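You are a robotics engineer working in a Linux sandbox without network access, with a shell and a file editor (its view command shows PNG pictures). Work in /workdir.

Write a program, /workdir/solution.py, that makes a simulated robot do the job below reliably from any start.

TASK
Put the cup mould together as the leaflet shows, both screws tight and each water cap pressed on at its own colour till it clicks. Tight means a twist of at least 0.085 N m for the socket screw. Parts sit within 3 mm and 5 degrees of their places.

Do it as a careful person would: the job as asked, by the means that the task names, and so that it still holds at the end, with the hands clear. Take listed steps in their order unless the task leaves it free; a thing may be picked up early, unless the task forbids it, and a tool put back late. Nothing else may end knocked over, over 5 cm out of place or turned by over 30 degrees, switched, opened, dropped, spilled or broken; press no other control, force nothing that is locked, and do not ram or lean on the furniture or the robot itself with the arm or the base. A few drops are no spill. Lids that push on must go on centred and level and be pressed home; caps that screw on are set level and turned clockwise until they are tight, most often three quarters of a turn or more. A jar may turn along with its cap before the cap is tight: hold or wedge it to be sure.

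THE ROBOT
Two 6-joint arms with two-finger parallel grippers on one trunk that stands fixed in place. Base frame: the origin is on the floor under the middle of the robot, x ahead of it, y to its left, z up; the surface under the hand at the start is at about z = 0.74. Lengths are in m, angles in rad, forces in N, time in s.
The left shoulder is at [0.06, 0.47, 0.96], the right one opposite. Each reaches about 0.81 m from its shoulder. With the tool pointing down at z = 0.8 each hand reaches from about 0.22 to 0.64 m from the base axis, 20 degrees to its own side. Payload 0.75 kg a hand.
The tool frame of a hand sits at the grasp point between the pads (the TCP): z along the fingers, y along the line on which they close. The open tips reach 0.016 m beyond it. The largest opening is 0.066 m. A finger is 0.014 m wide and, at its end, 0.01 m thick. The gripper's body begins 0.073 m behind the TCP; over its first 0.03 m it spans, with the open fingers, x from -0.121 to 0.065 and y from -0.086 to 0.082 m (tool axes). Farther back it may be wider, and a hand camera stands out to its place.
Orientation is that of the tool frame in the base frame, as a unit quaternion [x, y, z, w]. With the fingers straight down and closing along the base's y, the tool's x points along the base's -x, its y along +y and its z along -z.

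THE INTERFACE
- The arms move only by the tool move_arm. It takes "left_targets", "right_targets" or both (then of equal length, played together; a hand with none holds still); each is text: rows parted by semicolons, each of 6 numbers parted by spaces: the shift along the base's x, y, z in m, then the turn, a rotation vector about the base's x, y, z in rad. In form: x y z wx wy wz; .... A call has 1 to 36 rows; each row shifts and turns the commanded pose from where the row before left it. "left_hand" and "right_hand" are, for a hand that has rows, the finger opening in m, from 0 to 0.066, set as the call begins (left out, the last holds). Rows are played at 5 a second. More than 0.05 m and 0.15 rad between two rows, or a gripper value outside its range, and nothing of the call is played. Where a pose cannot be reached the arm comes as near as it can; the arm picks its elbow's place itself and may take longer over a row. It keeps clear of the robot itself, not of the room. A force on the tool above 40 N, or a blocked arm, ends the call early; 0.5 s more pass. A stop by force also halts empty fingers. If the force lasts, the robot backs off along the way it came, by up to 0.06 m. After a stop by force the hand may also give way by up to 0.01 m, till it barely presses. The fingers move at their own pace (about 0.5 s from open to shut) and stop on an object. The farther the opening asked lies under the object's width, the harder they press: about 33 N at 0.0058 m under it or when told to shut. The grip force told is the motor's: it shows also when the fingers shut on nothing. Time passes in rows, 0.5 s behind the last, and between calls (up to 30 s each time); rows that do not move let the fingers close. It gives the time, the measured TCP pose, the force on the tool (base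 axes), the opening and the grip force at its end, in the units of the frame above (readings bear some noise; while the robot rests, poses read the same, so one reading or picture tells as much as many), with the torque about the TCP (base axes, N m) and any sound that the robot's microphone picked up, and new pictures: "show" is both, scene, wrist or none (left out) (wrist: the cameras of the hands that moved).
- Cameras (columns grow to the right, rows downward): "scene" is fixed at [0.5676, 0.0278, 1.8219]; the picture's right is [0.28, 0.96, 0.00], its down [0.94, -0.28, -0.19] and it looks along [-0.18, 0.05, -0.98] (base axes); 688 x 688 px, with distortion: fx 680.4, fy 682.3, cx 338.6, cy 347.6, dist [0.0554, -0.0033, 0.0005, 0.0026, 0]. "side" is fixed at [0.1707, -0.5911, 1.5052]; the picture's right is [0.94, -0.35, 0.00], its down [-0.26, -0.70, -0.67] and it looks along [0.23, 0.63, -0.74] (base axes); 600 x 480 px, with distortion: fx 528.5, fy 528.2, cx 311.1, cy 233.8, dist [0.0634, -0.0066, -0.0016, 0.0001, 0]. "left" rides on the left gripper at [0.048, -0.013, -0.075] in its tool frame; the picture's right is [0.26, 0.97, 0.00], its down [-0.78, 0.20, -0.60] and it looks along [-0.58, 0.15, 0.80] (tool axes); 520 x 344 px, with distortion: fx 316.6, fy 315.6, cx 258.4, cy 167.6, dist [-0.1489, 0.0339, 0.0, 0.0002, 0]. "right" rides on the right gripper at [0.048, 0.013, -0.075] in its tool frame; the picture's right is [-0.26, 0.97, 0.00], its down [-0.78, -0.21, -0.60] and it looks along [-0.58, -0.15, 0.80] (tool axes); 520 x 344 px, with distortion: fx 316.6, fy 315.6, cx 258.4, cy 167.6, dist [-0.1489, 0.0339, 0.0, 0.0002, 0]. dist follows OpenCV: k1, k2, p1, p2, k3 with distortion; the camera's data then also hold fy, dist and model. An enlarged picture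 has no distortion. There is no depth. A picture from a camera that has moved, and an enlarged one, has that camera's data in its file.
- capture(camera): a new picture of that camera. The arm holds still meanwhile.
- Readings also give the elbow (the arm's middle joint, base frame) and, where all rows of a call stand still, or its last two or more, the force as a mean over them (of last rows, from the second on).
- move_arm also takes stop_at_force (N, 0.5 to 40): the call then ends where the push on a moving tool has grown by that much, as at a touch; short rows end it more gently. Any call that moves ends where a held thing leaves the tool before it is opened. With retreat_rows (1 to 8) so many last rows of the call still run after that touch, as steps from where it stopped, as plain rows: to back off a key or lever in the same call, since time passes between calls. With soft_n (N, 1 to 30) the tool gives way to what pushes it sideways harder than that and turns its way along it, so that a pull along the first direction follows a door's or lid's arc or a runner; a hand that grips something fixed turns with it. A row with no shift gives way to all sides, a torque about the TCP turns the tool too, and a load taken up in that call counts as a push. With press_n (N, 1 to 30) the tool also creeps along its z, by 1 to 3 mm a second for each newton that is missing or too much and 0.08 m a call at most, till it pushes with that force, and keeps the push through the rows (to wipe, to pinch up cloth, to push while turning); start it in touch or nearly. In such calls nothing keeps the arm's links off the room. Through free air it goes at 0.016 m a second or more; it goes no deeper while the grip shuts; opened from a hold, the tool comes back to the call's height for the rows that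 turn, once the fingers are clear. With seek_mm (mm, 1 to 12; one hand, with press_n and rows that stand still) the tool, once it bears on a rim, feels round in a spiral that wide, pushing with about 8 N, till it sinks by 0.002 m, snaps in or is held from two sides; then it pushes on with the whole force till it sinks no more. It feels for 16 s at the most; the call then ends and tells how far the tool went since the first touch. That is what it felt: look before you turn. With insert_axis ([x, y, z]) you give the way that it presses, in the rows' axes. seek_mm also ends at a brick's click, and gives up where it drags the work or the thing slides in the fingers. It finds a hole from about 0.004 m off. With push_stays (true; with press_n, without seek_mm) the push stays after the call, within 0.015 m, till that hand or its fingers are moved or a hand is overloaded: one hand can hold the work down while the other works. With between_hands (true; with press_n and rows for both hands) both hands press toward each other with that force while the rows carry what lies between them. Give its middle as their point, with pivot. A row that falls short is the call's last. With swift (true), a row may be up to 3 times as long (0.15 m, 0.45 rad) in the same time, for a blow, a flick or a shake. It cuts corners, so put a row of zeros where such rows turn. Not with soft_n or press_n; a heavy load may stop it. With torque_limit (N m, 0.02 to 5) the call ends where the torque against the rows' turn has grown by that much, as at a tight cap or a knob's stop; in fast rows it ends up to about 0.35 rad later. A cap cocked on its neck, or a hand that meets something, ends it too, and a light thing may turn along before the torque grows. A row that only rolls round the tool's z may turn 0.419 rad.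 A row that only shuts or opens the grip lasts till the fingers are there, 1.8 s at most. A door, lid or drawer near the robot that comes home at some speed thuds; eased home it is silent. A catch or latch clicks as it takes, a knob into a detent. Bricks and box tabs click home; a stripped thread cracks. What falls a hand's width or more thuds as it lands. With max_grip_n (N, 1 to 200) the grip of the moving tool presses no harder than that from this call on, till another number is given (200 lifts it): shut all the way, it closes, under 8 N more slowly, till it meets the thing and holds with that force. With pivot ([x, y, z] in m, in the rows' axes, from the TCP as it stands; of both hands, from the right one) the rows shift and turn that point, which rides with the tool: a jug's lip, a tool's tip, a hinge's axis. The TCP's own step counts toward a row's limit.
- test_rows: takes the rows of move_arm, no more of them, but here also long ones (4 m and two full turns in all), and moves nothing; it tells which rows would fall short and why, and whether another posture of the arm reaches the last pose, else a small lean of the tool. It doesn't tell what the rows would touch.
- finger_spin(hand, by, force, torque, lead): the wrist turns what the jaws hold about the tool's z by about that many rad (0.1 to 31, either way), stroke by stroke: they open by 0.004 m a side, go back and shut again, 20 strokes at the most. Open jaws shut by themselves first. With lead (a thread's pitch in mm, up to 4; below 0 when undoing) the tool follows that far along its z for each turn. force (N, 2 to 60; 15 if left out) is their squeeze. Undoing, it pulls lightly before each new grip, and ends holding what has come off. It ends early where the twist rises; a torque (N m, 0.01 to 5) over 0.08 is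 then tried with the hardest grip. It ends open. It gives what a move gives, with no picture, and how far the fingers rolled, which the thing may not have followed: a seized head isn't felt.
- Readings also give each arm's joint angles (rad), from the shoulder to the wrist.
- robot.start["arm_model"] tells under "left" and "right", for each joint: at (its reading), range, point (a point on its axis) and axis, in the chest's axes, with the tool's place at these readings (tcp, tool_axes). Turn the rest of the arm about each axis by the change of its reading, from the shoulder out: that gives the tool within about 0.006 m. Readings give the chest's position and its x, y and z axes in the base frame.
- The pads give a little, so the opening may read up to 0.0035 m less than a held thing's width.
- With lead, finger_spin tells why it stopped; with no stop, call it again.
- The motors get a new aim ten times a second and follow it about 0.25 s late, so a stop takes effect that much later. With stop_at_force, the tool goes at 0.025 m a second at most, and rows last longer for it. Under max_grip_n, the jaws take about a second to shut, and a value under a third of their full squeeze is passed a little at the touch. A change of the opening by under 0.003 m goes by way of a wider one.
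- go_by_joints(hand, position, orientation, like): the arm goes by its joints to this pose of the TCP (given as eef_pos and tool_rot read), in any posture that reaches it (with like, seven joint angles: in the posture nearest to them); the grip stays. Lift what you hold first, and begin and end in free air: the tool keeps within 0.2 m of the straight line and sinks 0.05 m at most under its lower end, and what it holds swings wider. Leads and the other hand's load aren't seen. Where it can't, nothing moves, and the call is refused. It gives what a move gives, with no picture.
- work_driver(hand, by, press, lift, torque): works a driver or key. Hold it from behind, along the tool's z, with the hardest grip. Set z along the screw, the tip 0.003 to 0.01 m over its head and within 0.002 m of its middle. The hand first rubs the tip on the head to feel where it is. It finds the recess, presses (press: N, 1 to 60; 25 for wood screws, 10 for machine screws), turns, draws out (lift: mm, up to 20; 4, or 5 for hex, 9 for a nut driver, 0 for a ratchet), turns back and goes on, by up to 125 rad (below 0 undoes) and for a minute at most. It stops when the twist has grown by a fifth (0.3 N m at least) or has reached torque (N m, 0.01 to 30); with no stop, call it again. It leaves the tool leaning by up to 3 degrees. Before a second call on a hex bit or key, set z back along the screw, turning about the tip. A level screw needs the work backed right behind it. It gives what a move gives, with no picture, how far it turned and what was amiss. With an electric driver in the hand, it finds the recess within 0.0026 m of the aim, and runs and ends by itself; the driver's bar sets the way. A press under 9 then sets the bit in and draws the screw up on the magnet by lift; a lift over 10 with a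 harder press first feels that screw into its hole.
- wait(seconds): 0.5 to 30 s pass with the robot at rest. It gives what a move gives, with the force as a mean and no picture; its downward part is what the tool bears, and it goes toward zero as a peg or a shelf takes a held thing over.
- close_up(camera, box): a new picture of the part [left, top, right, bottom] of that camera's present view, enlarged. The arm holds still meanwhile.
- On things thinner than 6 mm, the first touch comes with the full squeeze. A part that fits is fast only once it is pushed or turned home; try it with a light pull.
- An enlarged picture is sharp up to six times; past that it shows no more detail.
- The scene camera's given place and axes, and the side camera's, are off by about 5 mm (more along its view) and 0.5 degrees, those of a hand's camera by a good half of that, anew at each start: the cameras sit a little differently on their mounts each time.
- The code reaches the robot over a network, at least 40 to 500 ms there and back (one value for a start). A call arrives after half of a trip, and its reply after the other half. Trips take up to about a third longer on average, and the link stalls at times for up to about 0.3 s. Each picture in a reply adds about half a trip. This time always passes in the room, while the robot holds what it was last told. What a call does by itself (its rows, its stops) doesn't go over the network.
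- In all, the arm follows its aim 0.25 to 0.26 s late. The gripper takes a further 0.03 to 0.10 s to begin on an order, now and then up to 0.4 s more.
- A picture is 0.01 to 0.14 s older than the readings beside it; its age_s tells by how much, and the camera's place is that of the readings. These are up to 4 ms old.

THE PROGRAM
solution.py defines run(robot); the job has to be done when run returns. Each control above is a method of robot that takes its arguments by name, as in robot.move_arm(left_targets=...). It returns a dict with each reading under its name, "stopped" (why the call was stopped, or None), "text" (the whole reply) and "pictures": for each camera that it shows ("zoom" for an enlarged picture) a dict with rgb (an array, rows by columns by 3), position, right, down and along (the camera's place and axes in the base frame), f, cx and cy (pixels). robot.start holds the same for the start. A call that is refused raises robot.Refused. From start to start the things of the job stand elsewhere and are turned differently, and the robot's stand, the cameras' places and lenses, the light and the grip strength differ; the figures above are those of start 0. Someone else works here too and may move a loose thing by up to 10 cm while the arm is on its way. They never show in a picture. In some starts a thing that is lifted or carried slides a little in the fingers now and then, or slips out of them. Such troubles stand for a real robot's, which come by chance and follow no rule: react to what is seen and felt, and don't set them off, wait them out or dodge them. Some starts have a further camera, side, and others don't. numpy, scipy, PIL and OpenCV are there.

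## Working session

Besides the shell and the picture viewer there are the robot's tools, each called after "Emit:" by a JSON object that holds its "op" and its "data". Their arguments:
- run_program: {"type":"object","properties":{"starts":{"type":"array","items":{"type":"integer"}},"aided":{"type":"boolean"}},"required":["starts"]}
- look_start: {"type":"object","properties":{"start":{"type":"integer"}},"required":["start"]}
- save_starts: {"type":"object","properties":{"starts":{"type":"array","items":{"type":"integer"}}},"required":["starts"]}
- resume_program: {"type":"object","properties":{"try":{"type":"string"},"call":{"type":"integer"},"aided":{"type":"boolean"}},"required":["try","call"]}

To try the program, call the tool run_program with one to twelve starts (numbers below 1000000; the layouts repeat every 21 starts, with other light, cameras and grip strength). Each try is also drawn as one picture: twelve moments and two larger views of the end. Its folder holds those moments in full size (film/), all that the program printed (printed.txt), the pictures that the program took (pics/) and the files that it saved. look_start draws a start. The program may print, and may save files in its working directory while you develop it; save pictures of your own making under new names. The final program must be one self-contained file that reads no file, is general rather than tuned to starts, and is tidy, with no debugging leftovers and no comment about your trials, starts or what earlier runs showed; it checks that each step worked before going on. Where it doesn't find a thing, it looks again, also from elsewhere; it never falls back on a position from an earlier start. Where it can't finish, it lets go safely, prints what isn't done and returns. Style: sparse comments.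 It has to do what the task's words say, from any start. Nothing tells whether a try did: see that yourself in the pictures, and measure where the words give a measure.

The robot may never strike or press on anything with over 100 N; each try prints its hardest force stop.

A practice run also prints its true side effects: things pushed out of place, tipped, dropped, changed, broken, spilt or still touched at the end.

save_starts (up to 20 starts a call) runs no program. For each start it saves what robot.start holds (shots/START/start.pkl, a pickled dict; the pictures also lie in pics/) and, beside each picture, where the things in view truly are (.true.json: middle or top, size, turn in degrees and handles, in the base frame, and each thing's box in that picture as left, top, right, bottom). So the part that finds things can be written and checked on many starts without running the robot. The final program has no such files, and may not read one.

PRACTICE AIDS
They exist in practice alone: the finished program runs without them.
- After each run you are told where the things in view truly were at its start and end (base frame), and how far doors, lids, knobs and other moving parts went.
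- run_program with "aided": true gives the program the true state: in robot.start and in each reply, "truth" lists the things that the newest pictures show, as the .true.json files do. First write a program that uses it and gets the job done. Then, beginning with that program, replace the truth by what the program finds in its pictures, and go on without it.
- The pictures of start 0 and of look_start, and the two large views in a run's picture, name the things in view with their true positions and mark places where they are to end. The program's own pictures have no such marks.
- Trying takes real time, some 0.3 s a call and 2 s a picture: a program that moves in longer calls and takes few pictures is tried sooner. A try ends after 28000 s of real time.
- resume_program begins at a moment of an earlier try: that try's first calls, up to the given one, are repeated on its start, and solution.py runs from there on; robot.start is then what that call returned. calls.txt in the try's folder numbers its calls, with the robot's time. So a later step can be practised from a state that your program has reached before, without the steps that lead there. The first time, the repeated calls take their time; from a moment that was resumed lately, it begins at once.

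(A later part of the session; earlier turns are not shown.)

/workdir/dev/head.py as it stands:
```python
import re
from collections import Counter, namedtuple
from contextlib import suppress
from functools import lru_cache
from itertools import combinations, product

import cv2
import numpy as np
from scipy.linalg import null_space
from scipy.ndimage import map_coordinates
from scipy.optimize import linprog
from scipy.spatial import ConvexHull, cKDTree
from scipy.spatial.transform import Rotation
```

```bash
cd /workdir; ls; ls dev src; wc -l src/*.py; diff -r src src_ctx17a | head -150
```

```text
dev
my
pics
runs
shots
solution.py
src
src_ctx10
src_ctx11a
src_ctx12a
src_ctx14a
src_ctx15a
src_ctx16a
src_ctx17a
src_ctx4
src_ctx5
src_ctx6
src_ctx7
src_ctx8
src_ctx9
start0
dev:
L
T
a1.py
a2.py
a3.py
a4.py
a5.py
a6.py
b1.py
b2.py
b3.py
b4.py
build.py
dl.py
e1.py
e13.py
e14.py
e15.py
e16.py
e17.py
ed.py
f1.py
final.py
g1.py
g2.py
g3.py
g4.py
g5.py
g6.py
g7.py
geo.py
h1.py
h10.py
h11.py
h2.py
h3.py
h4.py
h5.py
h6.py
h7.py
h8.py
h9.py
head.py
k1.py
k2.py
k3.py
k4.py
k5.py
k6.py
k7.py
k8.py
kin0.py
l1.py
l2.py
l3.py
l4.py
log.py
m1.py
m2.py
m3.py
m4.py
m5.py
m6.py
m7.py
main.py
mc.py
meas.py
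memwatch.sh
mock.py
mock2.py
n1.py
n2.py
n3.py
p1.py
p10.py
p2.py
p3.py
p4.py
p5.py
p6.py
p7.py
p8.py
p9.py
plot.py
q1.py
q2.py
q3.py
q4.py
s1.py
s10.py
s11.py
s12.py
s13.py
s2.py
s3.py
s4.py
s5.py
s6.py
s7.py
s8.py
s9.py
sheet.py
sn.py
t.py
t10.py
t11.py
t12.py
t2.py
t3.py
t4.py
t5.py
t6.py
t7.py
t8.py
t9.py
top.py
v20.py
x1.py
x2.py
x3.py
x4.py
x_body.py
x_drop.py
x_early.py
x_flip.py
x_full.py
x_ik.py
x_ik2.py
x_ik3.py
x_key1.py
x_nip.py
x_pad.py
x_pad2.py
x_slip.py
x_tight.py
y1.py
y2.py
z1.py
z2.py
z3.py
z4.py
z5.py
z6.py
z7.py

src:
arm.py
exp_common.py
exp_common2.py
find.py
fitter.py
job.py
kin.py
order.py
parts.py
plan.py
scout.py
shapes.py
vision.py
world.py
   387 src/arm.py
    31 src/exp_common.py
    33 src/exp_common2.py
   213 src/find.py
   263 src/fitter.py
   301 src/job.py
    98 src/kin.py
   259 src/order.py
    52 src/parts.py
   331 src/plan.py
   258 src/scout.py
   178 src/shapes.py
   200 src/vision.py
   404 src/world.py
  3008 total
diff -r src/arm.py src_ctx17a/arm.py
275,279d274
<     def swing(self, *stations):
<         """Poses along which each joint turns evenly from one of these poses to the next."""
<         qs, pace = [self.joints(T) for T in stations], (0.06, 0.06, 0.08, 0.1, 0.1, 0.12)
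<         return [self.tool(q) for a, b in zip(qs, qs[1:]) for q in np.linspace(a, b, 2 + int(np.abs((b - a) / pace).max()))[1:]]
< 
diff -r src/scout.py src_ctx17a/scout.py
40c40
<         return min(gap(P, self.world.bodies(arm.load)).min(), P[:, 2].min() - TABLE, beside)
---
>         return min(gap(P, self.world.bodies(arm.load)).min(), beside)
58,64d57
<         easy = [[arm.from_polar(np.r_[c[0], r, c[2] + rise, np.clip(c[3], -2, 2), 0]) for c in (a, b)]
<                 for r, rise in ((0.36, 0.04), (0.27, 0.05), (0.42, 0.08))]
<         for via in [[], *(part for pair in easy for part in (pair[:1], pair[1:], pair))]:
<             across = np.array(arm.swing(up[-1], *via, T))
<             if not arm.meets_body(across[:-1]).any() and self.clearance(arm, across) > least:
<                 log("NOTE swing", len(via))  #D
<                 return up[1:] + list(across)
```

```bash
cd /workdir; cat dev/sn.py; cat dev/final.py; cat dev/build.py; tail -40 runs/034_start113/log.txt
```

```text
exec(open('dev/dl.py').read())
def picfiles(run): return sorted((f for f in glob.glob(f'runs/{run}/pics/*.png') if '/000_' not in f),key=lambda f:int(f.split('/')[-1].split('_')[0]))
def pic(run,p):
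    f=picfiles(run)[p-1]; j=json.load(open(f[:-3]+'json')) if os.path.exists(f[:-3]+'json') else None
    return cv2.imread(f)[...,::-1].copy(),j
import os
def snaps(run): return {s['p']:s for s in pickle.load(open(f'runs/{run}/log.pkl','rb'))[1]}
def snapview(run,p,S=None):
    s=(S or snaps(run))[p]; rgb,j=pic(run,p)
    v=View(dict(j,rgb=rgb)); v.T=s['tool']@s['mount']; v.q=s['q']; return v,s
def snapworld(s):
    w=World(None); w.things=[]
    for k,T,pl in s['things']:
        t=Thing(k,T.copy()); t.placed=pl; w.things.append(t)
    w.corrections=s['corrections']; return w
def sceneview(run,p,corr,white=None):
    rgb,j=pic(run,p); v=View(dict(j,rgb=rgb)); v.T=corr@v.T; v.white=table_colour(v) if white is None else white; return v
def snaparm(s):
    a=Arm.__new__(Arm); a.side=s['side']; a.errors=s['errors'].copy(); a.cov=s['cov'].copy(); a.mount=s['mount']; a.load=None
    a.reading={a.side+'_joint angles':np.insert(s['q']*JOINT_SIGN[a.side],2,0),a.side+'_gripper_width':s['width']}; return a
def handview(run,p,S,w):
    v,s=snapview(run,p,S); a=snaparm(s); a.locate(v,w.bodies(w.one('leaflet')),doubt=0.001); v.white=table_colour(v,[a.own_fingers(),*w.bodies()]); return v,a
import re,sys
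s=open('dev/head.py').read()+''.join(open(f'src/{n}.py').read() for n in('kin','shapes','parts','vision','find','world','arm','plan','order','scout','fitter','job'))
s=''.join(l for l in s.splitlines(True) if not l.rstrip().endswith('#D'))
s='"""Puts the cup mould together: finds the parts by their edges, plans holds, and fits each part under the cameras."""\n'+s+'\n\ndef run(robot):\n    Job(robot).work()\n'
s=re.sub(r'\n{3,}(?=    )','\n\n',re.sub(r'\n{4,}','\n\n\n',s))
assert not re.search(r'\b(log|keep|snapshot|tell_truth)\(',s.replace('np.log(',''))
compile(s,'solution.py','exec'); open(sys.argv[1] if len(sys.argv)>1 else 'solution.py','w').write(s)
import sys
main=sys.argv[1] if len(sys.argv)>1 else 'dev/main.py'
files=['dev/head.py']+[f'src/{n}.py' for n in('kin','shapes','parts','vision','find','world')]+['dev/log.py']+[f'src/{n}.py' for n in('arm','plan','order','scout','fitter','job')]+[main]
s=''.join(open(f).read() for f in files)
open('solution.py','w').write(s); compile(s,'solution.py','exec')
[176 p56 436s 487r 92c]    barred [ 0.55  0.24  0.93 -3.09 -0.8 ] [0.28 0.46 0.92 1.16 0.78] 0.91 0.08 0.041 0.012
[176 p56 436s 487r 93c]    barred [ 0.55  0.24  0.93 -3.09 -0.8 ] [0.28 0.46 0.92 1.16 0.78] 0.92 0.08 0.05 0.012
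[176 p56 436s 487r 93c]    barred [ 0.55  0.24  0.93 -3.09 -0.8 ] [0.28 0.46 0.92 1.16 0.78] 0.94 0.08 0.05 0.012
[176 p56 436s 487r 93c]    barred [ 0.55  0.24  0.93 -3.09 -0.8 ] [0.28 0.46 0.92 1.16 0.78] 0.98 0.15 0.05 0.012
[176 p56 436s 487r 93c]    barred [ 0.55  0.24  0.93 -3.09 -0.8 ] [0.28 0.46 0.92 1.16 0.78] 0.87 0.23 0.05 0.012
[176 p56 436s 487r 93c]    barred [ 0.55  0.24  0.93 -3.09 -0.8 ] [0.28 0.46 0.92 1.16 0.78] 0.87 0.25 0.05 0.012
[176 p56 436s 488r 93c]    barred [ 0.55  0.24  0.93 -3.09 -0.8 ] [0.28 0.46 0.92 1.16 0.78] 0.87 0.27 0.05 0.012
[176 p56 436s 488r 93c]    barred [ 0.55  0.24  0.93 -3.09 -0.8 ] [0.28 0.46 0.92 1.16 0.78] 0.98 0.16 0.05 0.012
[176 p56 436s 488r 93c]    barred [ 0.55  0.24  0.93 -3.09 -0.8 ] [0.28 0.46 0.92 1.16 0.78] 0.96 0.19 0.05 0.012
[183 p56 471s 503r 93c]    barred [ 0.53  0.2   0.93 -3.06 -0.81] [-0.92  0.26  0.98  0.    0.  ] 0.95 0.15 0.05 0.012
[183 p56 471s 504r 93c]    barred [ 0.53  0.2   0.93 -3.06 -0.81] [-0.92  0.26  0.98  0.    0.  ] 0.91 0.09 0.05 0.012
[183 p56 471s 504r 93c]    barred [ 0.53  0.2   0.93 -3.06 -0.81] [-0.92  0.26  0.98  0.    0.  ] 0.9 0.09 0.05 0.012
[183 p56 471s 504r 93c]    barred [ 0.53  0.2   0.93 -3.06 -0.81] [-0.92  0.26  0.98  0.    0.  ] 0.89 0.09 0.05 0.012
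[183 p56 471s 504r 94c]    barred [ 0.53  0.2   0.93 -3.06 -0.81] [-0.92  0.26  0.98  0.    0.  ] 0.98 0.16 0.05 0.012
[183 p56 471s 504r 94c]    barred [ 0.53  0.2   0.93 -3.06 -0.81] [-0.92  0.26  0.98  0.    0.  ] 0.91 0.23 0.05 0.012
[183 p56 471s 505r 94c]    barred [ 0.53  0.2   0.93 -3.06 -0.81] [-0.92  0.26  0.98  0.    0.  ] 0.9 0.26 0.05 0.012
[183 p56 471s 505r 94c]    barred [ 0.53  0.2   0.93 -3.06 -0.81] [-0.92  0.26  0.98  0.    0.  ] 0.89 0.28 0.05 0.012
[183 p56 471s 505r 94c]    barred [ 0.53  0.2   0.93 -3.06 -0.81] [-0.92  0.26  0.98  0.    0.  ] 0.98 0.18 0.05 0.012
[183 p56 471s 505r 94c]    barred [ 0.53  0.2   0.93 -3.06 -0.81] [-0.92  0.26  0.98  0.    0.  ] 0.98 0.21 0.05 0.012
[184 p56 473s 506r 94c]    barred [ 0.53  0.2   0.93 -3.06 -0.81] [-0.92  0.26  0.98  0.    0.  ] 0.95 0.15 0.05 0.012
[184 p56 473s 506r 94c]    barred [ 0.53  0.2   0.93 -3.06 -0.81] [-0.92  0.26  0.98  0.    0.  ] 0.91 0.08 0.05 0.012
[184 p56 473s 506r 94c]    barred [ 0.53  0.2   0.93 -3.06 -0.81] [-0.92  0.26  0.98  0.    0.  ] 0.9 0.08 0.05 0.012
[184 p56 473s 506r 94c]    barred [ 0.53  0.2   0.93 -3.06 -0.81] [-0.92  0.26  0.98  0.    0.  ] 0.89 0.08 0.05 0.012
[184 p56 473s 506r 94c]    barred [ 0.53  0.2   0.93 -3.06 -0.81] [-0.92  0.26  0.98  0.    0.  ] 0.98 0.15 0.05 0.012
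[184 p56 473s 506r 94c]    barred [ 0.53  0.2   0.93 -3.06 -0.81] [-0.92  0.26  0.98  0.    0.  ] 0.91 0.23 0.05 0.012
[184 p56 473s 506r 94c]    barred [ 0.53  0.2   0.93 -3.06 -0.81] [-0.92  0.26  0.98  0.    0.  ] 0.9 0.25 0.05 0.012
[184 p56 473s 506r 95c]    barred [ 0.53  0.2   0.93 -3.06 -0.81] [-0.92  0.26  0.98  0.    0.  ] 0.89 0.27 0.05 0.012
[184 p56 473s 506r 95c]    barred [ 0.53  0.2   0.93 -3.06 -0.81] [-0.92  0.26  0.98  0.    0.  ] 0.98 0.17 0.05 0.012
[184 p56 473s 507r 95c]    barred [ 0.53  0.2   0.93 -3.06 -0.81] [-0.92  0.26  0.98  0.    0.  ] 0.98 0.21 0.05 0.012
[185 p56 475s 507r 95c]    barred [ 0.53  0.2   0.93 -3.06 -0.81] [-0.92  0.26  0.98  0.    0.  ] 0.95 0.15 0.05 0.012
[185 p56 475s 507r 95c]    barred [ 0.53  0.2   0.93 -3.06 -0.81] [-0.92  0.26  0.98  0.    0.  ] 0.91 0.08 0.05 0.012
[185 p56 475s 508r 95c]    barred [ 0.53  0.2   0.93 -3.06 -0.81] [-0.92  0.26  0.98  0.    0.  ] 0.9 0.08 0.05 0.012
[185 p56 475s 508r 95c]    barred [ 0.53  0.2   0.93 -3.06 -0.81] [-0.92  0.26  0.98  0.    0.  ] 0.89 0.08 0.05 0.012
[185 p56 475s 508r 95c]    barred [ 0.53  0.2   0.93 -3.06 -0.81] [-0.92  0.26  0.98  0.    0.  ] 0.98 0.16 0.05 0.012
[185 p56 475s 508r 95c]    barred [ 0.53  0.2   0.93 -3.06 -0.81] [-0.92  0.26  0.98  0.    0.  ] 0.91 0.24 0.05 0.012
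[185 p56 475s 508r 95c]    barred [ 0.53  0.2   0.93 -3.06 -0.81] [-0.92  0.26  0.98  0.    0.  ] 0.9 0.26 0.05 0.012
[185 p56 475s 508r 95c]    barred [ 0.53  0.2   0.93 -3.06 -0.81] [-0.92  0.26  0.98  0.    0.  ] 0.89 0.28 0.05 0.012
[185 p56 475s 508r 96c]    barred [ 0.53  0.2   0.93 -3.06 -0.81] [-0.92  0.26  0.98  0.    0.  ] 0.98 0.18 0.05 0.012
[185 p56 475s 508r 96c]    barred [ 0.53  0.2   0.93 -3.06 -0.81] [-0.92  0.26  0.98  0.    0.  ] 0.98 0.21 0.05 0.012
[185 p56 475s 508r 96c] NOTE end
```

```bash
cd /workdir; cat src/scout.py; sed -n 1,387p src/arm.py
```

```text
PARKING = (0.92, 1.5, -1.4)
ROBOT_STAND = [slab(400, 1600, 700, 845, at=(-5, 0))]
STAR = np.vstack([np.eye(3), -np.eye(3)])
ROUGH = np.array([0.001, 0.001, 0.001, 1e-4, 1e-4, 1e-4])


def cloud(arm, poses):
    """Points on the forearm, the hand and its load, in all these poses."""
    P = [hand_points(arm.side, OPEN, 20)]
    if arm.load:
        P += [apply(arm.grip, s.skin[::4]) for s in arm.load.solids]
    forearms = [np.linspace(*chain(arm.side, q)[1][2:4], 13) for q in ik(arm.side, np.array(poses))]
    return np.vstack([*apply_each(np.array(poses), np.vstack(P)), *(np.vstack(forearms)[:, None] + 0.04 * STAR)])


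def well_apart(vantages, count):
    """The poses of those vantages that, between them, fix a point best."""
    sights = [(T, (np.eye(3) - np.outer(ray, ray) / (ray @ ray)) / (ray @ ray)) for T, ray in vantages]
    groups = combinations(sights[::1 + len(sights) // (24 if count > 2 else 200)], min(count, len(sights)))
    return [T for T, _ in min(groups, key=lambda g: np.trace(np.linalg.inv(sum(s for _, s in g) + 0.1 * np.eye(3))))]


class Scout:
    """Moves both arms about the table, and looks with them."""

    def __init__(self, robot):
        self.robot = robot
        self.world = World(robot)
        self.arms = [Arm(robot, side) for side in ("left", "right")]
        self.out, self.wanted = list(self.arms), None

    def other(self, arm):
        return self.arms[1 - self.arms.index(arm)]

    def clearance(self, arm, poses):
        P, other = cloud(arm, poses), self.other(arm)
        beside = cKDTree(cloud(other, [other.tool()])).query(P)[0].min() - 0.015
        return min(gap(P, self.world.bodies(arm.load)).min(), P[:, 2].min() - TABLE, beside)

    def route(self, arm, T):
        """A way up to travelling height and across to T that is within reach and clear of things."""
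        up = arm.way_up(arm.tool())
        roll = arm.joints(up[-1])[5]
        up += [up[-1] @ pose(rz(-np.sign(roll) * turn)) for turn in np.arange(0.12, abs(roll) - 2.5, 0.12)]
        a, b = arm.polar(up[-1]), arm.polar(T)
        choices = [[]] + [[np.r_[c[0], r, c[2:]] for c in (a, b)] for r in (0.5, 0.43, 0.36)]
        choices += [[np.r_[(a[0] + b[0]) / 2, 0.3, a[2], (a[3] + b[3]) / 2, 0]]]
        choices += [[np.r_[c[0], r, c[2] + rise, c[3], 0] for c in (a, b)] for r, rise in ((0.4, 0), (0.27, 0.03), (0.4, 0.07))]
        choices += [[c + (0, 0, rise, 0, 0) for c in (a, b)] for rise in (0.05, 0.1)]
        least = min(0.012, self.clearance(arm, [up[-1], T]) - 0.002)
        for via in choices:
            across = np.array(arm.sweep(a, *via, b))
            if arm.reaches(across[:-1]).all() and self.clearance(arm, across) > least:
                return up[1:] + list(across[:-1]) + [T]
            log("   barred", a.round(2), b.round(2), arm.reaches(across[:-1]).mean().round(2), arm.joints(across)[:, 4].min().round(2), round(self.clearance(arm, across), 3), round(least, 3))  #D
        easy = [[arm.from_polar(np.r_[c[0], r, c[2] + rise, np.clip(c[3], -2, 2), 0]) for c in (a, b)]
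                for r, rise in ((0.36, 0.04), (0.27, 0.05), (0.42, 0.08))]
        for via in [[], *(part for pair in easy for part in (pair[:1], pair[1:], pair))]:
            across = np.array(arm.swing(up[-1], *via, T))
            if not arm.meets_body(across[:-1]).any() and self.clearance(arm, across) > least:
                log("NOTE swing", len(via))  #D
                return up[1:] + list(across)
        raise Trouble(f"no way for the {arm.side} arm")

    def travel(self, arm, way, opening=None):
        """Goes to the upper end of the way, and down it."""
        other = self.other(arm)
        if other in self.out and not other.load:
            self.park(other)
        self.out = [arm] + [other] * (other in self.out)
        arm.go(self.route(arm, way[-1]) + way[-2::-1], opening)

    def park(self, arm, bearing=PARKING[0]):
        arm.go(self.route(arm, arm.folded(bearing)))
        self.out = [a for a in self.out if a is not arm] + [arm] * (bearing < 0)

    def clear_view(self):
        """Parks each arm where it hides least of the table from the scene camera."""
        eye = np.array(self.robot.start["pictures"]["scene"]["position"])
        for arm in sorted(self.arms, key=lambda a: a not in self.out):
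            bearing = min(PARKING, key=lambda b: arm.shadow(arm.folded(b), eye) + 0.02 * PARKING.index(b))
            if arm in self.out or bearing != PARKING[0]:
                self.park(arm, bearing)

    def lookout(self, arm, point, turn, lean, distance=None):
        """A pose at travelling height from which the hand's camera looks at the point, or as near as it gets."""
        bearing = np.arctan2(*(point - SHOULDER[arm.side])[1::-1])
        R = tool_rot(bearing + turn, lean)
        eye, along = R @ arm.mount[:3, 3], R @ rot((0, 0.1, 0)) @ arm.mount[:3, 2]
        distance = distance or np.hypot(*along[:2]) * (point[2] - TRAVEL - eye[2]) / along[2]
        return arm.ascent(pose(R, [*(point - eye)[:2] - distance * along[:2] / np.hypot(*along[:2]), TRAVEL]), 0)[0]

    def calibrate(self, arm):
        world, views = self.world, []
        centre = world.one("base").middle
        own = min((t.middle for t in world.things if t.loose), key=lambda p: abs(p[1] - 0.8 * SHOULDER[arm.side][1]))
        for point, turn, lean in ((own, 0, 0), (centre, 0, 0.05), (centre, 0.7, 0.15), (centre, -0.7, 0.15), (centre, 0, 0.4)):
            T = self.lookout(arm, point, turn, lean)
            if arm.reaches(T):
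                self.travel(arm, [T], OPEN)
                views.append(arm.view())
        arm.calibrate_mount(views)
        bodies = world.bodies(world.one("leaflet"))
        shares = [arm.locate(view, bodies, doubt=0.0003) for view in views[1:] + views[:1]]
        if sum(share > 0.55 for share in shares) < 2:
            raise Trouble(f"the {arm.side} hand's camera does not find the mould")
        for view in views:
            view.T = arm.tool(view.q) @ arm.mount
            world.look_with_hand(view, arm.own_fingers(view.q))

    def look_round(self, place, turn=0.0):
        """Looks at what stands round this place on the table with a hand's camera."""
        point, options = np.r_[place[:2], TABLE], []
        for arm, lean in product(self.arms, (0.3, 0.5, 0.7, 0.9)):
            T = self.lookout(arm, point, turn, lean)
            if arm.reaches(T) and self.clearance(arm, [T]) > 0.02:
                x, y, z = apply(inv(T @ arm.mount), point)
                options.append((np.hypot(x / z, y / z + 0.1) + 0.2 * lean + 0.2 * (arm not in self.out), arm, T))
        if options:
            _, arm, T = min(options, key=first)
            self.travel(arm, [T], OPEN)
            view = arm.view()
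            arm.locate(view, self.world.bodies(self.world.one("leaflet")), doubt=0.001)
            self.world.look_with_hand(view, arm.own_fingers())

    def look_from_above(self):
        self.clear_view()
        return self.world.look_again("scene")

    def search(self, places=()):
        """Looks for the missing parts: at the likely places, then from the scene camera, then all over the table."""
        def look(how, *where):
            known, changes = world.things[:], ()
            with suppress(Trouble):
                changes = how(*where) if world.missing() else ()
                for thing in [t for t in world.things if t not in known and t.kind in world.upset and t.round]:
                    self.examine(thing, True)
            return changes

        world = self.world
        for place in places:
            look(self.look_round, place)
        for place, kind in product([*look(self.look_from_above), *places[:1]] if world.upset else (), sorted(world.upset)):
            if kind in world.missing() and kind not in PLATES:
                foot = np.r_[place[:2], TABLE]
                level = heights(foot, [t.body for t in world.things if t.kind == "base" or t.kind in PLATES])
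                world.things.append(Thing(kind, pose(p=foot + level * UP)))
                self.examine(world.things[-1], False)
        for turn, place in product((0.8, -0.8), places):
            look(self.look_round, place, turn)
        for k, y in enumerate(np.arange(-0.45, 0.5, 0.18)):
            for x in (0.33, 0.5, 0.65)[::(-1) ** k]:
                look(self.look_round, (x, y))

    def examine(self, thing, seen):
        """Makes sure, in enlarged pictures from several sides, of a part that may have fallen over."""
        world, point, looks = self.world, thing.middle, []
        found = [(arm, list(self.vantages(arm, point, [self.other(arm).folded(PARKING[0])], thing))) for arm in self.arms]
        arm, vantages = max(found, key=lambda f: len(f[1]) + 5 * (f[0] in self.out))
        for post in well_apart(vantages, 3):
            self.travel(arm, [post], OPEN)
            view = arm.view()
            arm.locate(view, world.bodies(thing, world.one("leaflet")), doubt=0.001)
            near = arm.enlarge(view, point, 0.16)
            near.white = table_colour(view, [arm.own_fingers(), *world.bodies()])
            looks.append((near, arm.own_fingers()))
            keep("examine", CALLS[3], thing.kind, thing.T.copy(), arm.own_fingers()[1], arm.width, near.white, near)  #D
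        score, T = world.best_posture(thing, looks) if looks else (seen, thing.T)
        log("NOTE examined", thing.kind, seen, round(score, 2), Thing(thing.kind, T).middle, T[:3, 2].round(2))  #D
        tell_truth(thing.kind)  #D
        world.things.remove(thing)
        if score > 0.34 and not world.taken(thing.kind, T):
            world.things.append(Thing(thing.kind, T))
            world.things[-1].examined = True
        elif seen:
            world.not_there.append(thing)

    def look_at(self, arm, thing, reach=9):
        """Sets a standing part's place right from the hand's picture; a mere glimpse of it tells no distance."""
        world, view = self.world, arm.view()
        others = world.bodies(thing, world.one("leaflet"))
        arm.locate(view, [*others, thing.body], doubt=0.001)
        others += [arm.own_fingers(), self.other(arm).own_fingers()]
        T = slide(view, thing.solids, thing.T, others, reach, 0.004 if self.other(arm).load is thing else 1e-6)
        shown = true_face(view, thing.kind, T, others) if thing.kind in PLATES and thing.kind in world.upset else T
        score, sight, _ = match(view, thing.solids, shown, others)
        log("   seen", thing.kind, round(score, 2), round(sight, 2), ((T - thing.T)[:3, 3] * 1e3).round(1))  #D
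        if score < 0.36:
            world.not_there.append(Thing(thing.kind, thing.T))
            raise Trouble(f"the {thing.kind} is not where it was")
        ray, shift = (T - view.T)[:2, 3], (T - thing.T)[:2, 3]
        if sight < 0.4 and np.linalg.norm(shift) < 0.004:
            T[:2, 3] -= ray * (ray @ shift) / (ray @ ray)
        thing.T = shown
        if shown is not T:
            self.wanted = None
            raise Trouble(f"the {thing.kind} lies the other way up")

    def sight(self, arm, but=None):
        """Takes a picture at the mould, and from it the places of the hand, its load and the top plate."""
        view, things = arm.view(), self.world.things
        fixed = [t for t in things if t is not but and (t.placed or t.kind in ("base", "rack", "holder"))]
        if arm.load:
            arm.check_grip(view, [t.body for t in fixed])
        hiding = [t.body for t in things if t.kind != "leaflet" and t not in fixed]
        arm.locate(view, [t.body for t in fixed], [*hiding, self.other(arm).own_fingers()])
        top = self.world.top()
        if top.loose and top is not but:
            others = [*self.world.bodies(top), arm.own_fingers()]
            D, seen, _ = align(view, [top.body], others, top.T[:3, 3], [4e-4, 4e-4, 1e-6, 1e-6, 1e-6, 0.002], (3, 2, 2))
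            if seen > 0.6:
                top.T = D @ top.T
            log("   top", round(seen, 2), ((top.T - self.world.one("base").T)[:2, 3] * 1e3).round(2))  #D
        return view

    def vantages(self, arm, point, poses, but=None):
        """The poses, clear of the other hand in these poses, from which the point shows; each with its line of sight."""
        other = self.other(arm)
        taken, bodies = cKDTree(cloud(other, poses)), self.world.bodies(other.load, but)
        screens = [*bodies, other.own_fingers(), (ROBOT_STAND, np.eye(4))]
        for turn, lean, distance in product(np.linspace(-1.2, 1.2, 9), (0.2, 0.45, 0.7, 0.9), (0.15, 0.22, 0.28, 0.34, 0.42)):
            T = self.lookout(arm, point, turn, lean, distance)
            eye, (x, y, z) = (T @ arm.mount)[:3, 3], apply(inv(T @ arm.mount), point)
            if abs(x) < 0.25 * z and -0.4 * z < y < 0.15 * z and strain(arm, T) < 5:
                P, marks = cloud(arm, [T]), point + np.outer((0.002, 0.015), UP)
                if taken.query(P)[0].min() > 0.04 and gap(P, bodies).min() > 0.02:
                    if not hidden(marks, eye, [*screens, (fingers(OPEN, 3.0), T)]).any():
                        yield T, point - eye

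    def posts(self, arm, point, poses):
        """Two vantages from which the other hand sees where something is."""
        found = list(self.vantages(self.other(arm), point, [*poses, *arm.way_up(arm.tool(), *arm.retreat)]))
        log("   posts", len(found), [((T @ self.other(arm).mount)[:3, 3] - point).round(2) for T in well_apart(found, 2)])  #D
        return well_apart(found, 2)

    def watch(self, arm, target, point, posts):
        """Measures, with the other hand's camera, how the load stands to the target at the point; False if unseen."""
        helper, thing, world, looks = self.other(arm), arm.load, self.world, []
        arm.feel_load()
        thing.T = arm.held()
        for post in posts:
            if np.linalg.norm((helper.tool() - post)[:3, 3]) > 0.01:
                self.travel(helper, [post], OPEN)
            view, hands = helper.view(), [arm.own_fingers(), helper.own_fingers()]
            helper.locate(view, world.bodies(thing, world.one("leaflet")), [thing.body, *hands], 0.0005)
            near = helper.enlarge(view, (point + thing.T[:3, 3]) / 2 + 0.01 * UP, 0.065)
            D, seen, _ = pinpoint(near, [target.body], [*world.bodies(target), *hands], point, np.diag(ROUGH) ** 2)
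            log("   target", round(seen, 2), (small_motion(D, point)[:3] * 1e3).round(2))  #D
            if seen > 0.3:
                view.T, near.T = inv(D) @ view.T, inv(D) @ near.T
            looks += [(picture, [*world.bodies(thing), *hands]) for picture in (view, near)[thing.kind != "key":]]
            keep("watch", CALLS[3], target.kind, target.T.copy(), thing.kind, thing.T.copy(), None, arm.own_fingers()[1], arm.width, view, near)  #D
        thing.T, score = track(looks, *thing.body) if looks else (thing.T, 1.0)
        arm.grip = inv(arm.tool()) @ thing.T
        posts.reverse()
        return score > 0.3


OPEN = 0.066
PINCH = np.array([0.0041, 0, 0.0125])
TRAVEL = TABLE + 0.185
< truncated lines 264-372 >
...cobian(self.side, q), lever(point - SHOULDER[self.side]), to_point])

    def learn(self, q, point, x, C):
        """Takes in that the hand was seen x, with covariance C, away from where it was thought to be."""
        H = self.slopes(q, point)
        gain = self.cov @ H.T @ np.linalg.inv(H @ self.cov @ H.T + C)
        self.errors = self.errors + gain @ x
        self.cov = self.cov - gain @ H @ self.cov

    def forget(self, before, after):
        keep = np.r_[np.ones(12), np.full(6, np.exp(-np.linalg.norm(after - before) / 0.5))]
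        self.errors, self.cov = self.errors * keep, self.cov * np.outer(keep, keep)
        J = jacobian(self.side, after) * (after != before) * 0.3 * TICK
        self.cov[12:, 12:] += np.diag((1 - keep[12:] ** 2) * LOCAL ** 2) + J @ J.T

    def call(self, control, **arguments):
        before = self.q
        try:
            self.reading = control(**arguments)
        except self.robot.Refused as refusal:
            self.lose_aim()
            raise Trouble(f"the {self.side} arm refused: {refusal}") from None
        heard = "".join(re.findall("heard.*", self.reading["text"]))
        self.clicks += ("click" in heard or "snap" in heard) - ("pop" in heard)
        self.forget(before, self.q)

    def lose_aim(self):
        """A stop sets the aim to the measured pose, from which the arm sinks as far as friction lets it."""
        self.push = 0.0
        sag = self.sag(self.q)
        self.aim = fk(self.side, self.q + sag - np.clip(sag, -self.band, self.band))
        self.friction_cov[:, 0, 0] = (2 * BAND + 0.005) ** 2

    def play(self, aims, opening=None, **options):
        rows = []
        for T in aims:
            x = small_motion(T @ inv(self.aim), self.aim[:3, 3])
            n = 1 + int(max(np.linalg.norm(x[:3]) / 0.049, np.linalg.norm(x[3:]) / 0.148))
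            rows += [" ".join(f"{v:.7f}" for v in x / n)] * n
            self.aim = T
        if opening is not None:
            options[f"{self.side}_hand"] = float(np.clip(opening, 0, OPEN))
        for i in range(0, len(rows), 36):
            self.call(self.robot.move_arm, **{f"{self.side}_targets": ";".join(rows[i:i + 36])}, **options)
            if self.reading["stopped"] or "out of reach" in self.reading["text"]:
                self.lose_aim()
                raise Trouble(f"the {self.side} arm was stopped: {self.reading['stopped'] or 'out of reach'}")

    def follow(self, path, opening=None, free=True, push=0.0, **options):
        """Goes through these joint angles, each joint's aim leading by what its friction takes, and eases to rest."""
        start = last = self.q
        aims = [ik(self.side, self.aim)]
        command, way = aims[0] - self.sag(start), np.zeros(6)
        self.push = push
        for q in path:
            moves = np.abs(q - last) > 0.3 * TICK
            way = np.where(moves, np.sign(q - last), way)
            last = np.where(moves, q, last)
            command = np.where(moves, q + way * self.band, command)
            aims.append(command + self.sag(last))
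        while np.abs(aims[-1] - aims[-2]).max() > 0.004:
            aims.insert(-1, (aims[-1] + aims[-2]) / 2)
        self.play([fk(self.side, q) for q in aims[1:] + aims[-1:]], opening, **options)
        LOG.append((self.side, free, start, last, way, command, self.q, self.band.copy(), len(path)))  #D
        if free and not push:
            self.learn_friction(command - self.q - way * self.band, way, np.linalg.norm(last - start))

    def learn_friction(self, misses, way, distance):
        command = ik(self.side, self.aim)
        for j, P in enumerate(self.friction_cov):
            P += np.diag([0.003, 0.05 * BAND[j]]) ** 2 * (0.01 + min(distance, 1.5))
            if way[j]:
                h = np.array([1, way[j]])
                gain = P @ h / (h @ P @ h + (2 * JERK[j]) ** 2)
                command[j] -= gain[0] * misses[j]
                self.band[j] = np.clip(self.band[j] + gain[1] * misses[j], 0.5 * BAND[j], 1.7 * BAND[j])
                P -= np.outer(gain, h @ P)
        self.aim = fk(self.side, command)

    def go(self, poses, opening=None, free=True, **options):
        self.follow([self.joints(T) for T in poses], opening, free, **options)

    def line(self, T, step=0.02, opening=None, free=True, **options):
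        self.go(straight(self.tool(), T, step), opening, free, **options)

    def rub(self, point, push, radius, shift=np.zeros(3)):
        """Pushes down while the point slides by shift and circles. Shoulder and elbow keep their aims."""
        joints = [0, 3, 4, 5]
        J = self.slopes(self.q, point)[:, joints] * np.array([1, 1, 0.3, 0.05, 0.05, 0.08])[:, None]
        steps = np.zeros((6, 3))
        steps[joints] = np.linalg.pinv(J)[:, :3]
        sizes = np.r_[0, 0, 0.5, [1] * 9, 0.5, 0] if radius else np.zeros(3)
        places = [shift * min(1, k / 3) + radius * size * rz(k * np.pi / 4)[:, 0] for k, size in enumerate(sizes)]
        self.follow([self.q + steps @ p for p in places], free=False, push=push)

    def slant(self, point):
        """How the point moves, for each unit that it rises, when the shoulder alone moves."""
        way = self.slopes(self.q, point)[:3, 1]
        return way / way[2]

    def dip(self, point, depth):
        """Lowers the point by the shoulder alone, so that the other joints add no scatter."""
        step = -depth / self.slopes(self.q, point)[2, 1] * np.eye(6)[1]
        self.follow([self.q + k * step for k in (0.5, 1)], free=False)

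    def relax(self, opening=None):
        self.push = 0.0
        self.play([fk(self.side, self.q + self.sag(self.q))] * 2, opening)

    def set_fingers(self, opening, **options):
        self.play([self.aim] * 2, opening, **options)

    def settle(self, T, point, slack, tries, free=True):
        """Brings the hand to T, within slack at the point, by as few joints as will do: each adds its own scatter."""
        for attempt in range(tries + 1):
            error = small_motion(T @ inv(self.tool()), point) / slack
            if np.linalg.norm(error) < 1 or attempt == tries:
                return np.linalg.norm(error) < 1
            J = self.slopes(self.q, point)[:, :6] / slack[:, None]
            options = []
            for joints in (list(c) for n in range(1, 7) for c in combinations(range(6), n)):
                step = np.zeros(6)
                step[joints] = np.linalg.lstsq(J[:, joints], error, rcond=None)[0]
                options.append((((error - J @ step) ** 2).sum() + ((J * JERK)[:, joints] ** 2).sum(), step))
            self.follow([self.q + min(options, key=first)[1]], free=free)

    def polar(self, T):
        """The wrist's bearing and distance from the shoulder, the tool's height, its heading off that bearing, its lean."""
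        x, y, _ = wrist(self.side, T)
        bearing, heading = np.arctan2(y, x), np.arctan2(-T[0, 1], T[1, 1])
        lean = np.arctan2(T[:3, 2] @ rz(heading)[:, 0], -T[2, 2])
        roll = ik(self.side, T)[5]
        return np.array([bearing, np.hypot(x, y), T[2, 3], wrap(heading - bearing + roll) - roll, lean])

    def from_polar(self, c):
        R = tool_rot(c[0] + c[3], c[4])
        return pose(R, [*(SHOULDER[self.side] + c[1] * rz(c[0])[:, 0] + HAND * R[:, 2])[:2], c[2]])

    def ascent(self, T, height):
        """Poses from T straight up by height, drawn in where that is out of reach."""
        poses = np.array([raised(T, z) for z in spaced(max(height, 0))])
        W = wrist(self.side, self.nominal(poses))
        out, most = np.hypot(W[:, 0], W[:, 1]), np.clip(np.linalg.norm(W[0]), REACH, REACH + 0.002)
        poses[:, :2, 3] -= W[:, :2] * np.maximum(1 - np.sqrt(most ** 2 - W[:, 2] ** 2) / out, 0)[:, None]
        return list(poses)

    def way_up(self, T, lift=0.0, back=0.0):
        """Poses from T up by lift, back along the fingers, and on up to travelling height."""
        way = self.ascent(T, lift)
        way += [backed(way[-1], d) for d in spaced(back)[1:]]
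        long = self.load is not None and (self.load.kind == "key" or self.load.overturned)
        return way + self.ascent(way[-1], TRAVEL + 0.035 * long - way[-1][2, 3])[1:]

    def sweep(self, *stations):
        poses = []
        for a, b in zip(stations, stations[1:]):
            d = np.abs(b - a)
            n = 1 + int(max(np.hypot(0.7 * d[0], np.hypot(d[1], d[2])) / 0.04, (d[0] + d[3] + d[4]) / 0.13))
            poses += [self.from_polar(a + (b - a) * k / n) for k in range(1, n + 1)]
        return poses

    def swing(self, *stations):
        """Poses along which each joint turns evenly from one of these poses to the next."""
        qs, pace = [self.joints(T) for T in stations], (0.06, 0.06, 0.08, 0.1, 0.1, 0.12)
        return [self.tool(q) for a, b in zip(qs, qs[1:]) for q in np.linspace(a, b, 2 + int(np.abs((b - a) / pace).max()))[1:]]

    def folded(self, bearing):
        """A resting pose near the shoulder; the bearing counts outward."""
        bearing *= np.sign(SHOULDER[self.side][1])
        return pose(tool_rot(bearing), SHOULDER[self.side] + rz(bearing) @ (0.26, 0, 0.02))

    def shadow(self, T, eye):
        """The share of the table that the arm, with its hand at T, hides from the eye."""
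        joints = chain(self.side, ik(self.side, T))[1]
        P = np.vstack([np.linspace(a, b, 8) for a, b in zip(joints[1:4], [*joints[2:4], T[:3, 3]])])
        rays = grid((X, 0.24, 0.02), (Y, 0.5, 0.02)) + (0.48, 0, TABLE) - eye
        misses = np.linalg.norm(np.cross(rays[:, None], P - eye), axis=2).min(1) / np.linalg.norm(rays, axis=1)
        return np.mean(misses < 0.07)

    def view(self):
        view = View(self.robot.capture(camera=self.side)["pictures"][self.side])
        view.q, view.told = self.q, view.T
        view.T = self.tool() @ self.mount
        snapshot(self)  #D
        return view

    def enlarge(self, view, point, width):
        """An enlarged picture, about that wide at the point, of the view just taken."""
        extent = np.array([view.w, view.h]) * np.clip(width / pixel_size(view, point) / view.w, 1 / 6, 1)
        corner = np.clip(view.project(point) - extent / 2, 0, (view.w, view.h) - extent)
        box = [int(b) for b in (*corner, *(corner + extent))]
        near = View(self.robot.close_up(camera=self.side, box=box)["pictures"]["zoom"])
        near.T = view.T @ inv(view.told) @ near.T
        return near

    def own_fingers(self, q=None):
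        return fingers(self.width, 1.0), self.tool(q)

    def calibrate_mount(self, views):
        """Finds where the camera truly sits on the hand from the open fingers in its pictures."""
        shape, here = fingers(self.width), np.eye(4)
        shifts, found = grid(*[(e, 0.011, 0.001) for e in np.eye(3)]), []
        for view in views:
            view.T = self.mount
        E = outline(views[0], shape, here)
        start = shifts[sum(shift_scores(view, E, here, shifts, 3) for view in views).argmax()]
        for view in views:
            D = align(view, [(shape, here)], [], self.mount[:3, 3], [0.003] * 3 + [0.005] * 3, start=np.r_[start, 0, 0, 0])[0]
            found.append(small_motion(D, self.mount[:3, 3]))
        self.mount = inv(motion(np.median(found, 0), self.mount[:3, 3])) @ self.mount

    def lost_load(self):
        return self.width < self.hold.width - 0.0055

    def feel_load(self):
        if self.lost_load():
            raise Trouble(f"the {self.load.kind} has slipped from the fingers")

    def check_grip(self, view, hiding=()):
        """Measures how the part sits in the fingers; if it shows worse than before, it may have slid."""
        self.feel_load()
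        thing, tool = self.load, self.tool()
        held, pinch, across = tool @ self.grip, apply(tool, PINCH), tool[:3, 1]
        up = held[:3, 2] if abs(held[:3, 2] @ across) < 0.9 else tool[:3, 2]
        up = -up if up @ tool[:3, 2] > 0 else up
        ahead = np.cross(across, up)
        shifts = [0.0008 * ahead, 0.0001 * across, 0.0006 * up]
        turns = [0.002 * ahead, 0.015 * across, (1e-6 if thing.round else 0.003) * up]
        spread = np.array([np.r_[s, 0, 0, 0] for s in shifts] + [np.r_[0, 0, 0, t] for t in turns]).T

        def fit(reaches, rise=0.0, tilt=0.0):
            T = motion(np.r_[rise * up, tilt * across], pinch) @ held
            D, share, _ = align(view, [(thing.solids, T)], [self.own_fingers(), *hiding], pinch, spread, reaches, spacing=2.0)
            return share, D @ T

        share, T = fit((3, 2, 2))
        if share < min(self.shown - 0.06, 0.8) or share < 0.55:
            starts = [(rise, 0) for rise in np.arange(0.006, -0.02, -0.003)] + [(0, tilt) for tilt in (-0.14, -0.07, 0.07, 0.14)]
            other = max((fit((8, 6, 4, 3, 2, 2), *start) for start in starts), key=first)
            log("   wide", round(share, 2), round(other[0], 2), (small_motion(other[1] @ inv(held), pinch) * 1e3).round(1))  #D
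            if other[0] > share + 0.06:
                share, T = other
        thing.T, self.grip, self.shown = T, inv(tool) @ T, share
        x = small_motion(inv(self.first_grip) @ self.grip, np.zeros(3))  #D
        log("   in hand", round(share, 2), (x[:3] * 1e3).round(2), np.degrees(x[3:]).round(2))  #D

    def locate(self, view, bodies, hiding=(), doubt=0.0):
        """Finds the hand from where known things show in its picture; doubt is how well they are known."""
        view.T = self.tool(view.q) @ self.mount
        eye, hiding = view.T[:3, 3], [self.own_fingers(view.q), *hiding]
        E = scene_outline(view, bodies, hiding, 7)
        if len(E) < 40:
            return 0.0
        H = self.slopes(view.q, eye)
        prior = 4 * H @ self.cov @ H.T + np.diag([(doubt + 0.0004) ** 2] * 3 + [0.001 ** 2] * 3)
        shift, turn = (np.sqrt(np.trace(prior[k, k]) / 3) for k in (slice(3), slice(3, 6)))
        reach = min(0.04, 1.5 * (shift + 0.2 * turn))
        start, reaches = np.zeros(6), (8, 6, 4, 3, 2, 2)
        if reach > 0.005:
            right, down, along = view.T[:3, :3].T
            shifts = grid((right, reach, 0.003), (down, reach, 0.003), (along, reach / 2, 0.007))
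            fits = []
            for spin in grid((along, min(0.11, 1.5 * turn), 0.035)):
                scores = shift_scores(view, E, motion(np.r_[0, 0, 0, spin], eye), shifts, 6)
                fits.append((scores.max(), np.r_[shifts[scores.argmax()], spin]))
            start, reaches = max(fits, key=first)[1], (14, 12, 10, *reaches)
            prior += np.diag([0.003 ** 2] * 3 + [0.015 ** 2] * 3)
        D, share, C = align(view, bodies, hiding, eye, np.linalg.cholesky(prior), reaches, start)
        x = small_motion(inv(D), eye)
        log("   locate", len(E), round(share, 2), (small_motion(inv(D), self.tool(view.q)[:3, 3]) * 1e3).round(1), round(reach * 1e3, 1))  #D
        if share > 0.55:
            self.learn(view.q, eye, x, C + np.diag([doubt ** 2 + 1e-9] * 3 + [(2 * doubt) ** 2 + 1e-8] * 3))
            view.T = self.tool(view.q) @ self.mount
        return share
```

```bash
cd /workdir; grep -v barred runs/034_start113/log.txt | tail -40; cat dev/dl.py | head -20
```

```text
[149 p46 364s 403r 64c]       TEXT stopped in row 12 (right hand): the held thing left the tool; the commanded pose is now the measured one
[149 p46 364s 403r 64c] TROUBLE the right arm was stopped: stopped in row 12 (right hand): the held thing left the tool; the commanded pose is now the measured one
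[153 p47 371s 407r 65c]    locate 782 0.77 [ 0.7 -0.4 -0.6 -2.2 -2.   1.8] 3.8
[153 p47 371s 407r 65c]    still there ring 0.81 0.71 [0.2 1.4]
[153 p47 371s 407r 65c]    still there insert 0.68 0.92 [-0.5  0.6]
[153 p47 371s 407r 65c]    still there red cap 0.82 0.16 [-0.  2.]
[153 p47 371s 407r 65c]    still there insert 0.45 1.0 [-1.2  0.6]
[153 p47 371s 407r 65c]    still there screw 0.0 0.0 [0. 0.]
[153 p47 371s 407r 65c]    still there screw 0.0 0.0 [0. 0.]
[153 p47 371s 407r 65c]    looking for ['core']
[153 p47 371s 412r 68c]    spots 31
[153 p47 371s 413r 69c]    found core 0.43 [ 0.4796 -0.1594  0.755 ] [-0.83 -0.56 -0.  ]
[153 p47 371s 413r 69c]    missing []
[155 p48 383s 424r 72c]    locate 329 0.79 [ 0.3 -0.8 -0.4 -3.3  2.8  0.8] 3.8
[158 p50 392s 430r 73c]    locate 1183 0.74 [-0.2  0.6 -0.5 -0.2  4.1  0.9] 3.8
[161 p52 395s 433r 73c]    locate 1127 0.73 [-0.6  1.3  0.2  1.3  4.1  0.4] 3.8
[162 p53 395s 440r 76c]    postures [(0.53, -0.8, -0.6, 0.0), (0.53, -0.8, -0.6, 0.0), (0.3, -0.9, -0.4, 0.0), (0.24, 0.8, 0.6, 0.0), (0.24, 0.8, 0.6, 0.0)]
[162 p53 395s 440r 76c] NOTE examined core True 0.53 [ 0.4583 -0.1745  0.755 ] [-0.79 -0.62  0.  ]
[162 p53 395s 440r 76c] core right 46.0 [(np.float64(10.8), np.float64(-0.13), 0.044, 0.14, 0.005, 0.14), (np.float64(5.7), np.float64(2.88), 0.044, 0.055, 0.064, 0.0)] [ 0.4795 -0.1578  0.755 ] [ 0.5092 -0.0028  0.752 ] True
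[165 p54 414s 449r 77c]    locate 356 0.63 [-0.1 -1.2  0.3 -2.4  5.3  7.1] 4.1
[165 p54 414s 449r 77c]    seen core 0.5 0.86 [ 1.2 -1.4 -0. ]
[167 p55 417s 451r 77c]    locate 350 0.71 [-0.1  0.5 -0.3 -4.   3.9  8.9] 3.9
[167 p55 417s 451r 77c]    seen core 0.56 1.0 [-0.1 -0.4  0. ]
[167 p55 417s 451r 77c]    room 4.0 4.0 [0. 0. 0.]
[172 p55 425s 454r 77c]    at grasp [  0.3   0.1  -0.6   7.1 -15.6  -6.7]
[173 p55 427s 455r 77c]    gripped 0.029 31.1 [  0.4   1.5  -0.2  12.7 -20.6  -1.3]
[174 p55 433s 458r 77c]    lifted 0.029 [0.2, 2.3, -4.1]
[175 p56 433s 460r 77c]    wide 0.68 0.68 [ -0.5  -0.2  -0.6 -13.4  19.7   2. ]
[175 p56 433s 460r 77c]    in hand 0.68 [ 1.23 -0.03  0.5 ] [ 0.06 -1.39  0.  ]
[175 p56 433s 460r 78c] TROUBLE no way for the right arm
[176 p56 436s 463r 79c] TROUBLE no way for the right arm
[176 p56 436s 465r 81c] TROUBLE no way for the right arm
[176 p56 436s 467r 82c] TROUBLE no way for the right arm
[176 p56 436s 469r 84c] TROUBLE no way for the right arm
[176 p56 436s 473r 85c] TROUBLE no way for the right arm
[176 p56 436s 479r 87c] TROUBLE no way for the right arm
[176 p56 436s 482r 89c] TROUBLE no way for the right arm
[176 p56 436s 484r 90c] TROUBLE no way for the right arm
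[176 p56 436s 484r 90c] NOTE gave up: no way for the right arm
[185 p56 475s 508r 96c] NOTE end
exec(open('dev/geo.py').read())
def unflat(x):
    if isinstance(x,dict) and 'jpg' in x: x=dict(x,rgb=cv2.imdecode(x['jpg'],1))
    if isinstance(x,dict) and 'rgb' in x:
        T=x['T']; v=View(dict(rgb=x['rgb'],f=x['f'][0],fy=x['f'][1],cx=x['c'][0],cy=x['c'][1],dist=x['dist'],right=T[:3,0],down=T[:3,1],along=T[:3,2],position=T[:3,3])); return v
    return x
def data(run): return [[unflat(x) for x in d] for d in pickle.load(open(f'runs/{run}/data.pkl','rb'))]
def show(ims,cols,path='my/z.png'):
    H,W=max(i.shape[0] for i in ims),max(i.shape[1] for i in ims)
    ims=[np.pad(i,((0,H-i.shape[0]),(0,W-i.shape[1]),(0,0))) for i in ims]
    while len(ims)%cols: ims.append(ims[0]*0)
    cv2.imwrite(path,np.vstack([np.hstack(ims[i:i+cols]) for i in range(0,len(ims),cols)])[...,::-1])
```

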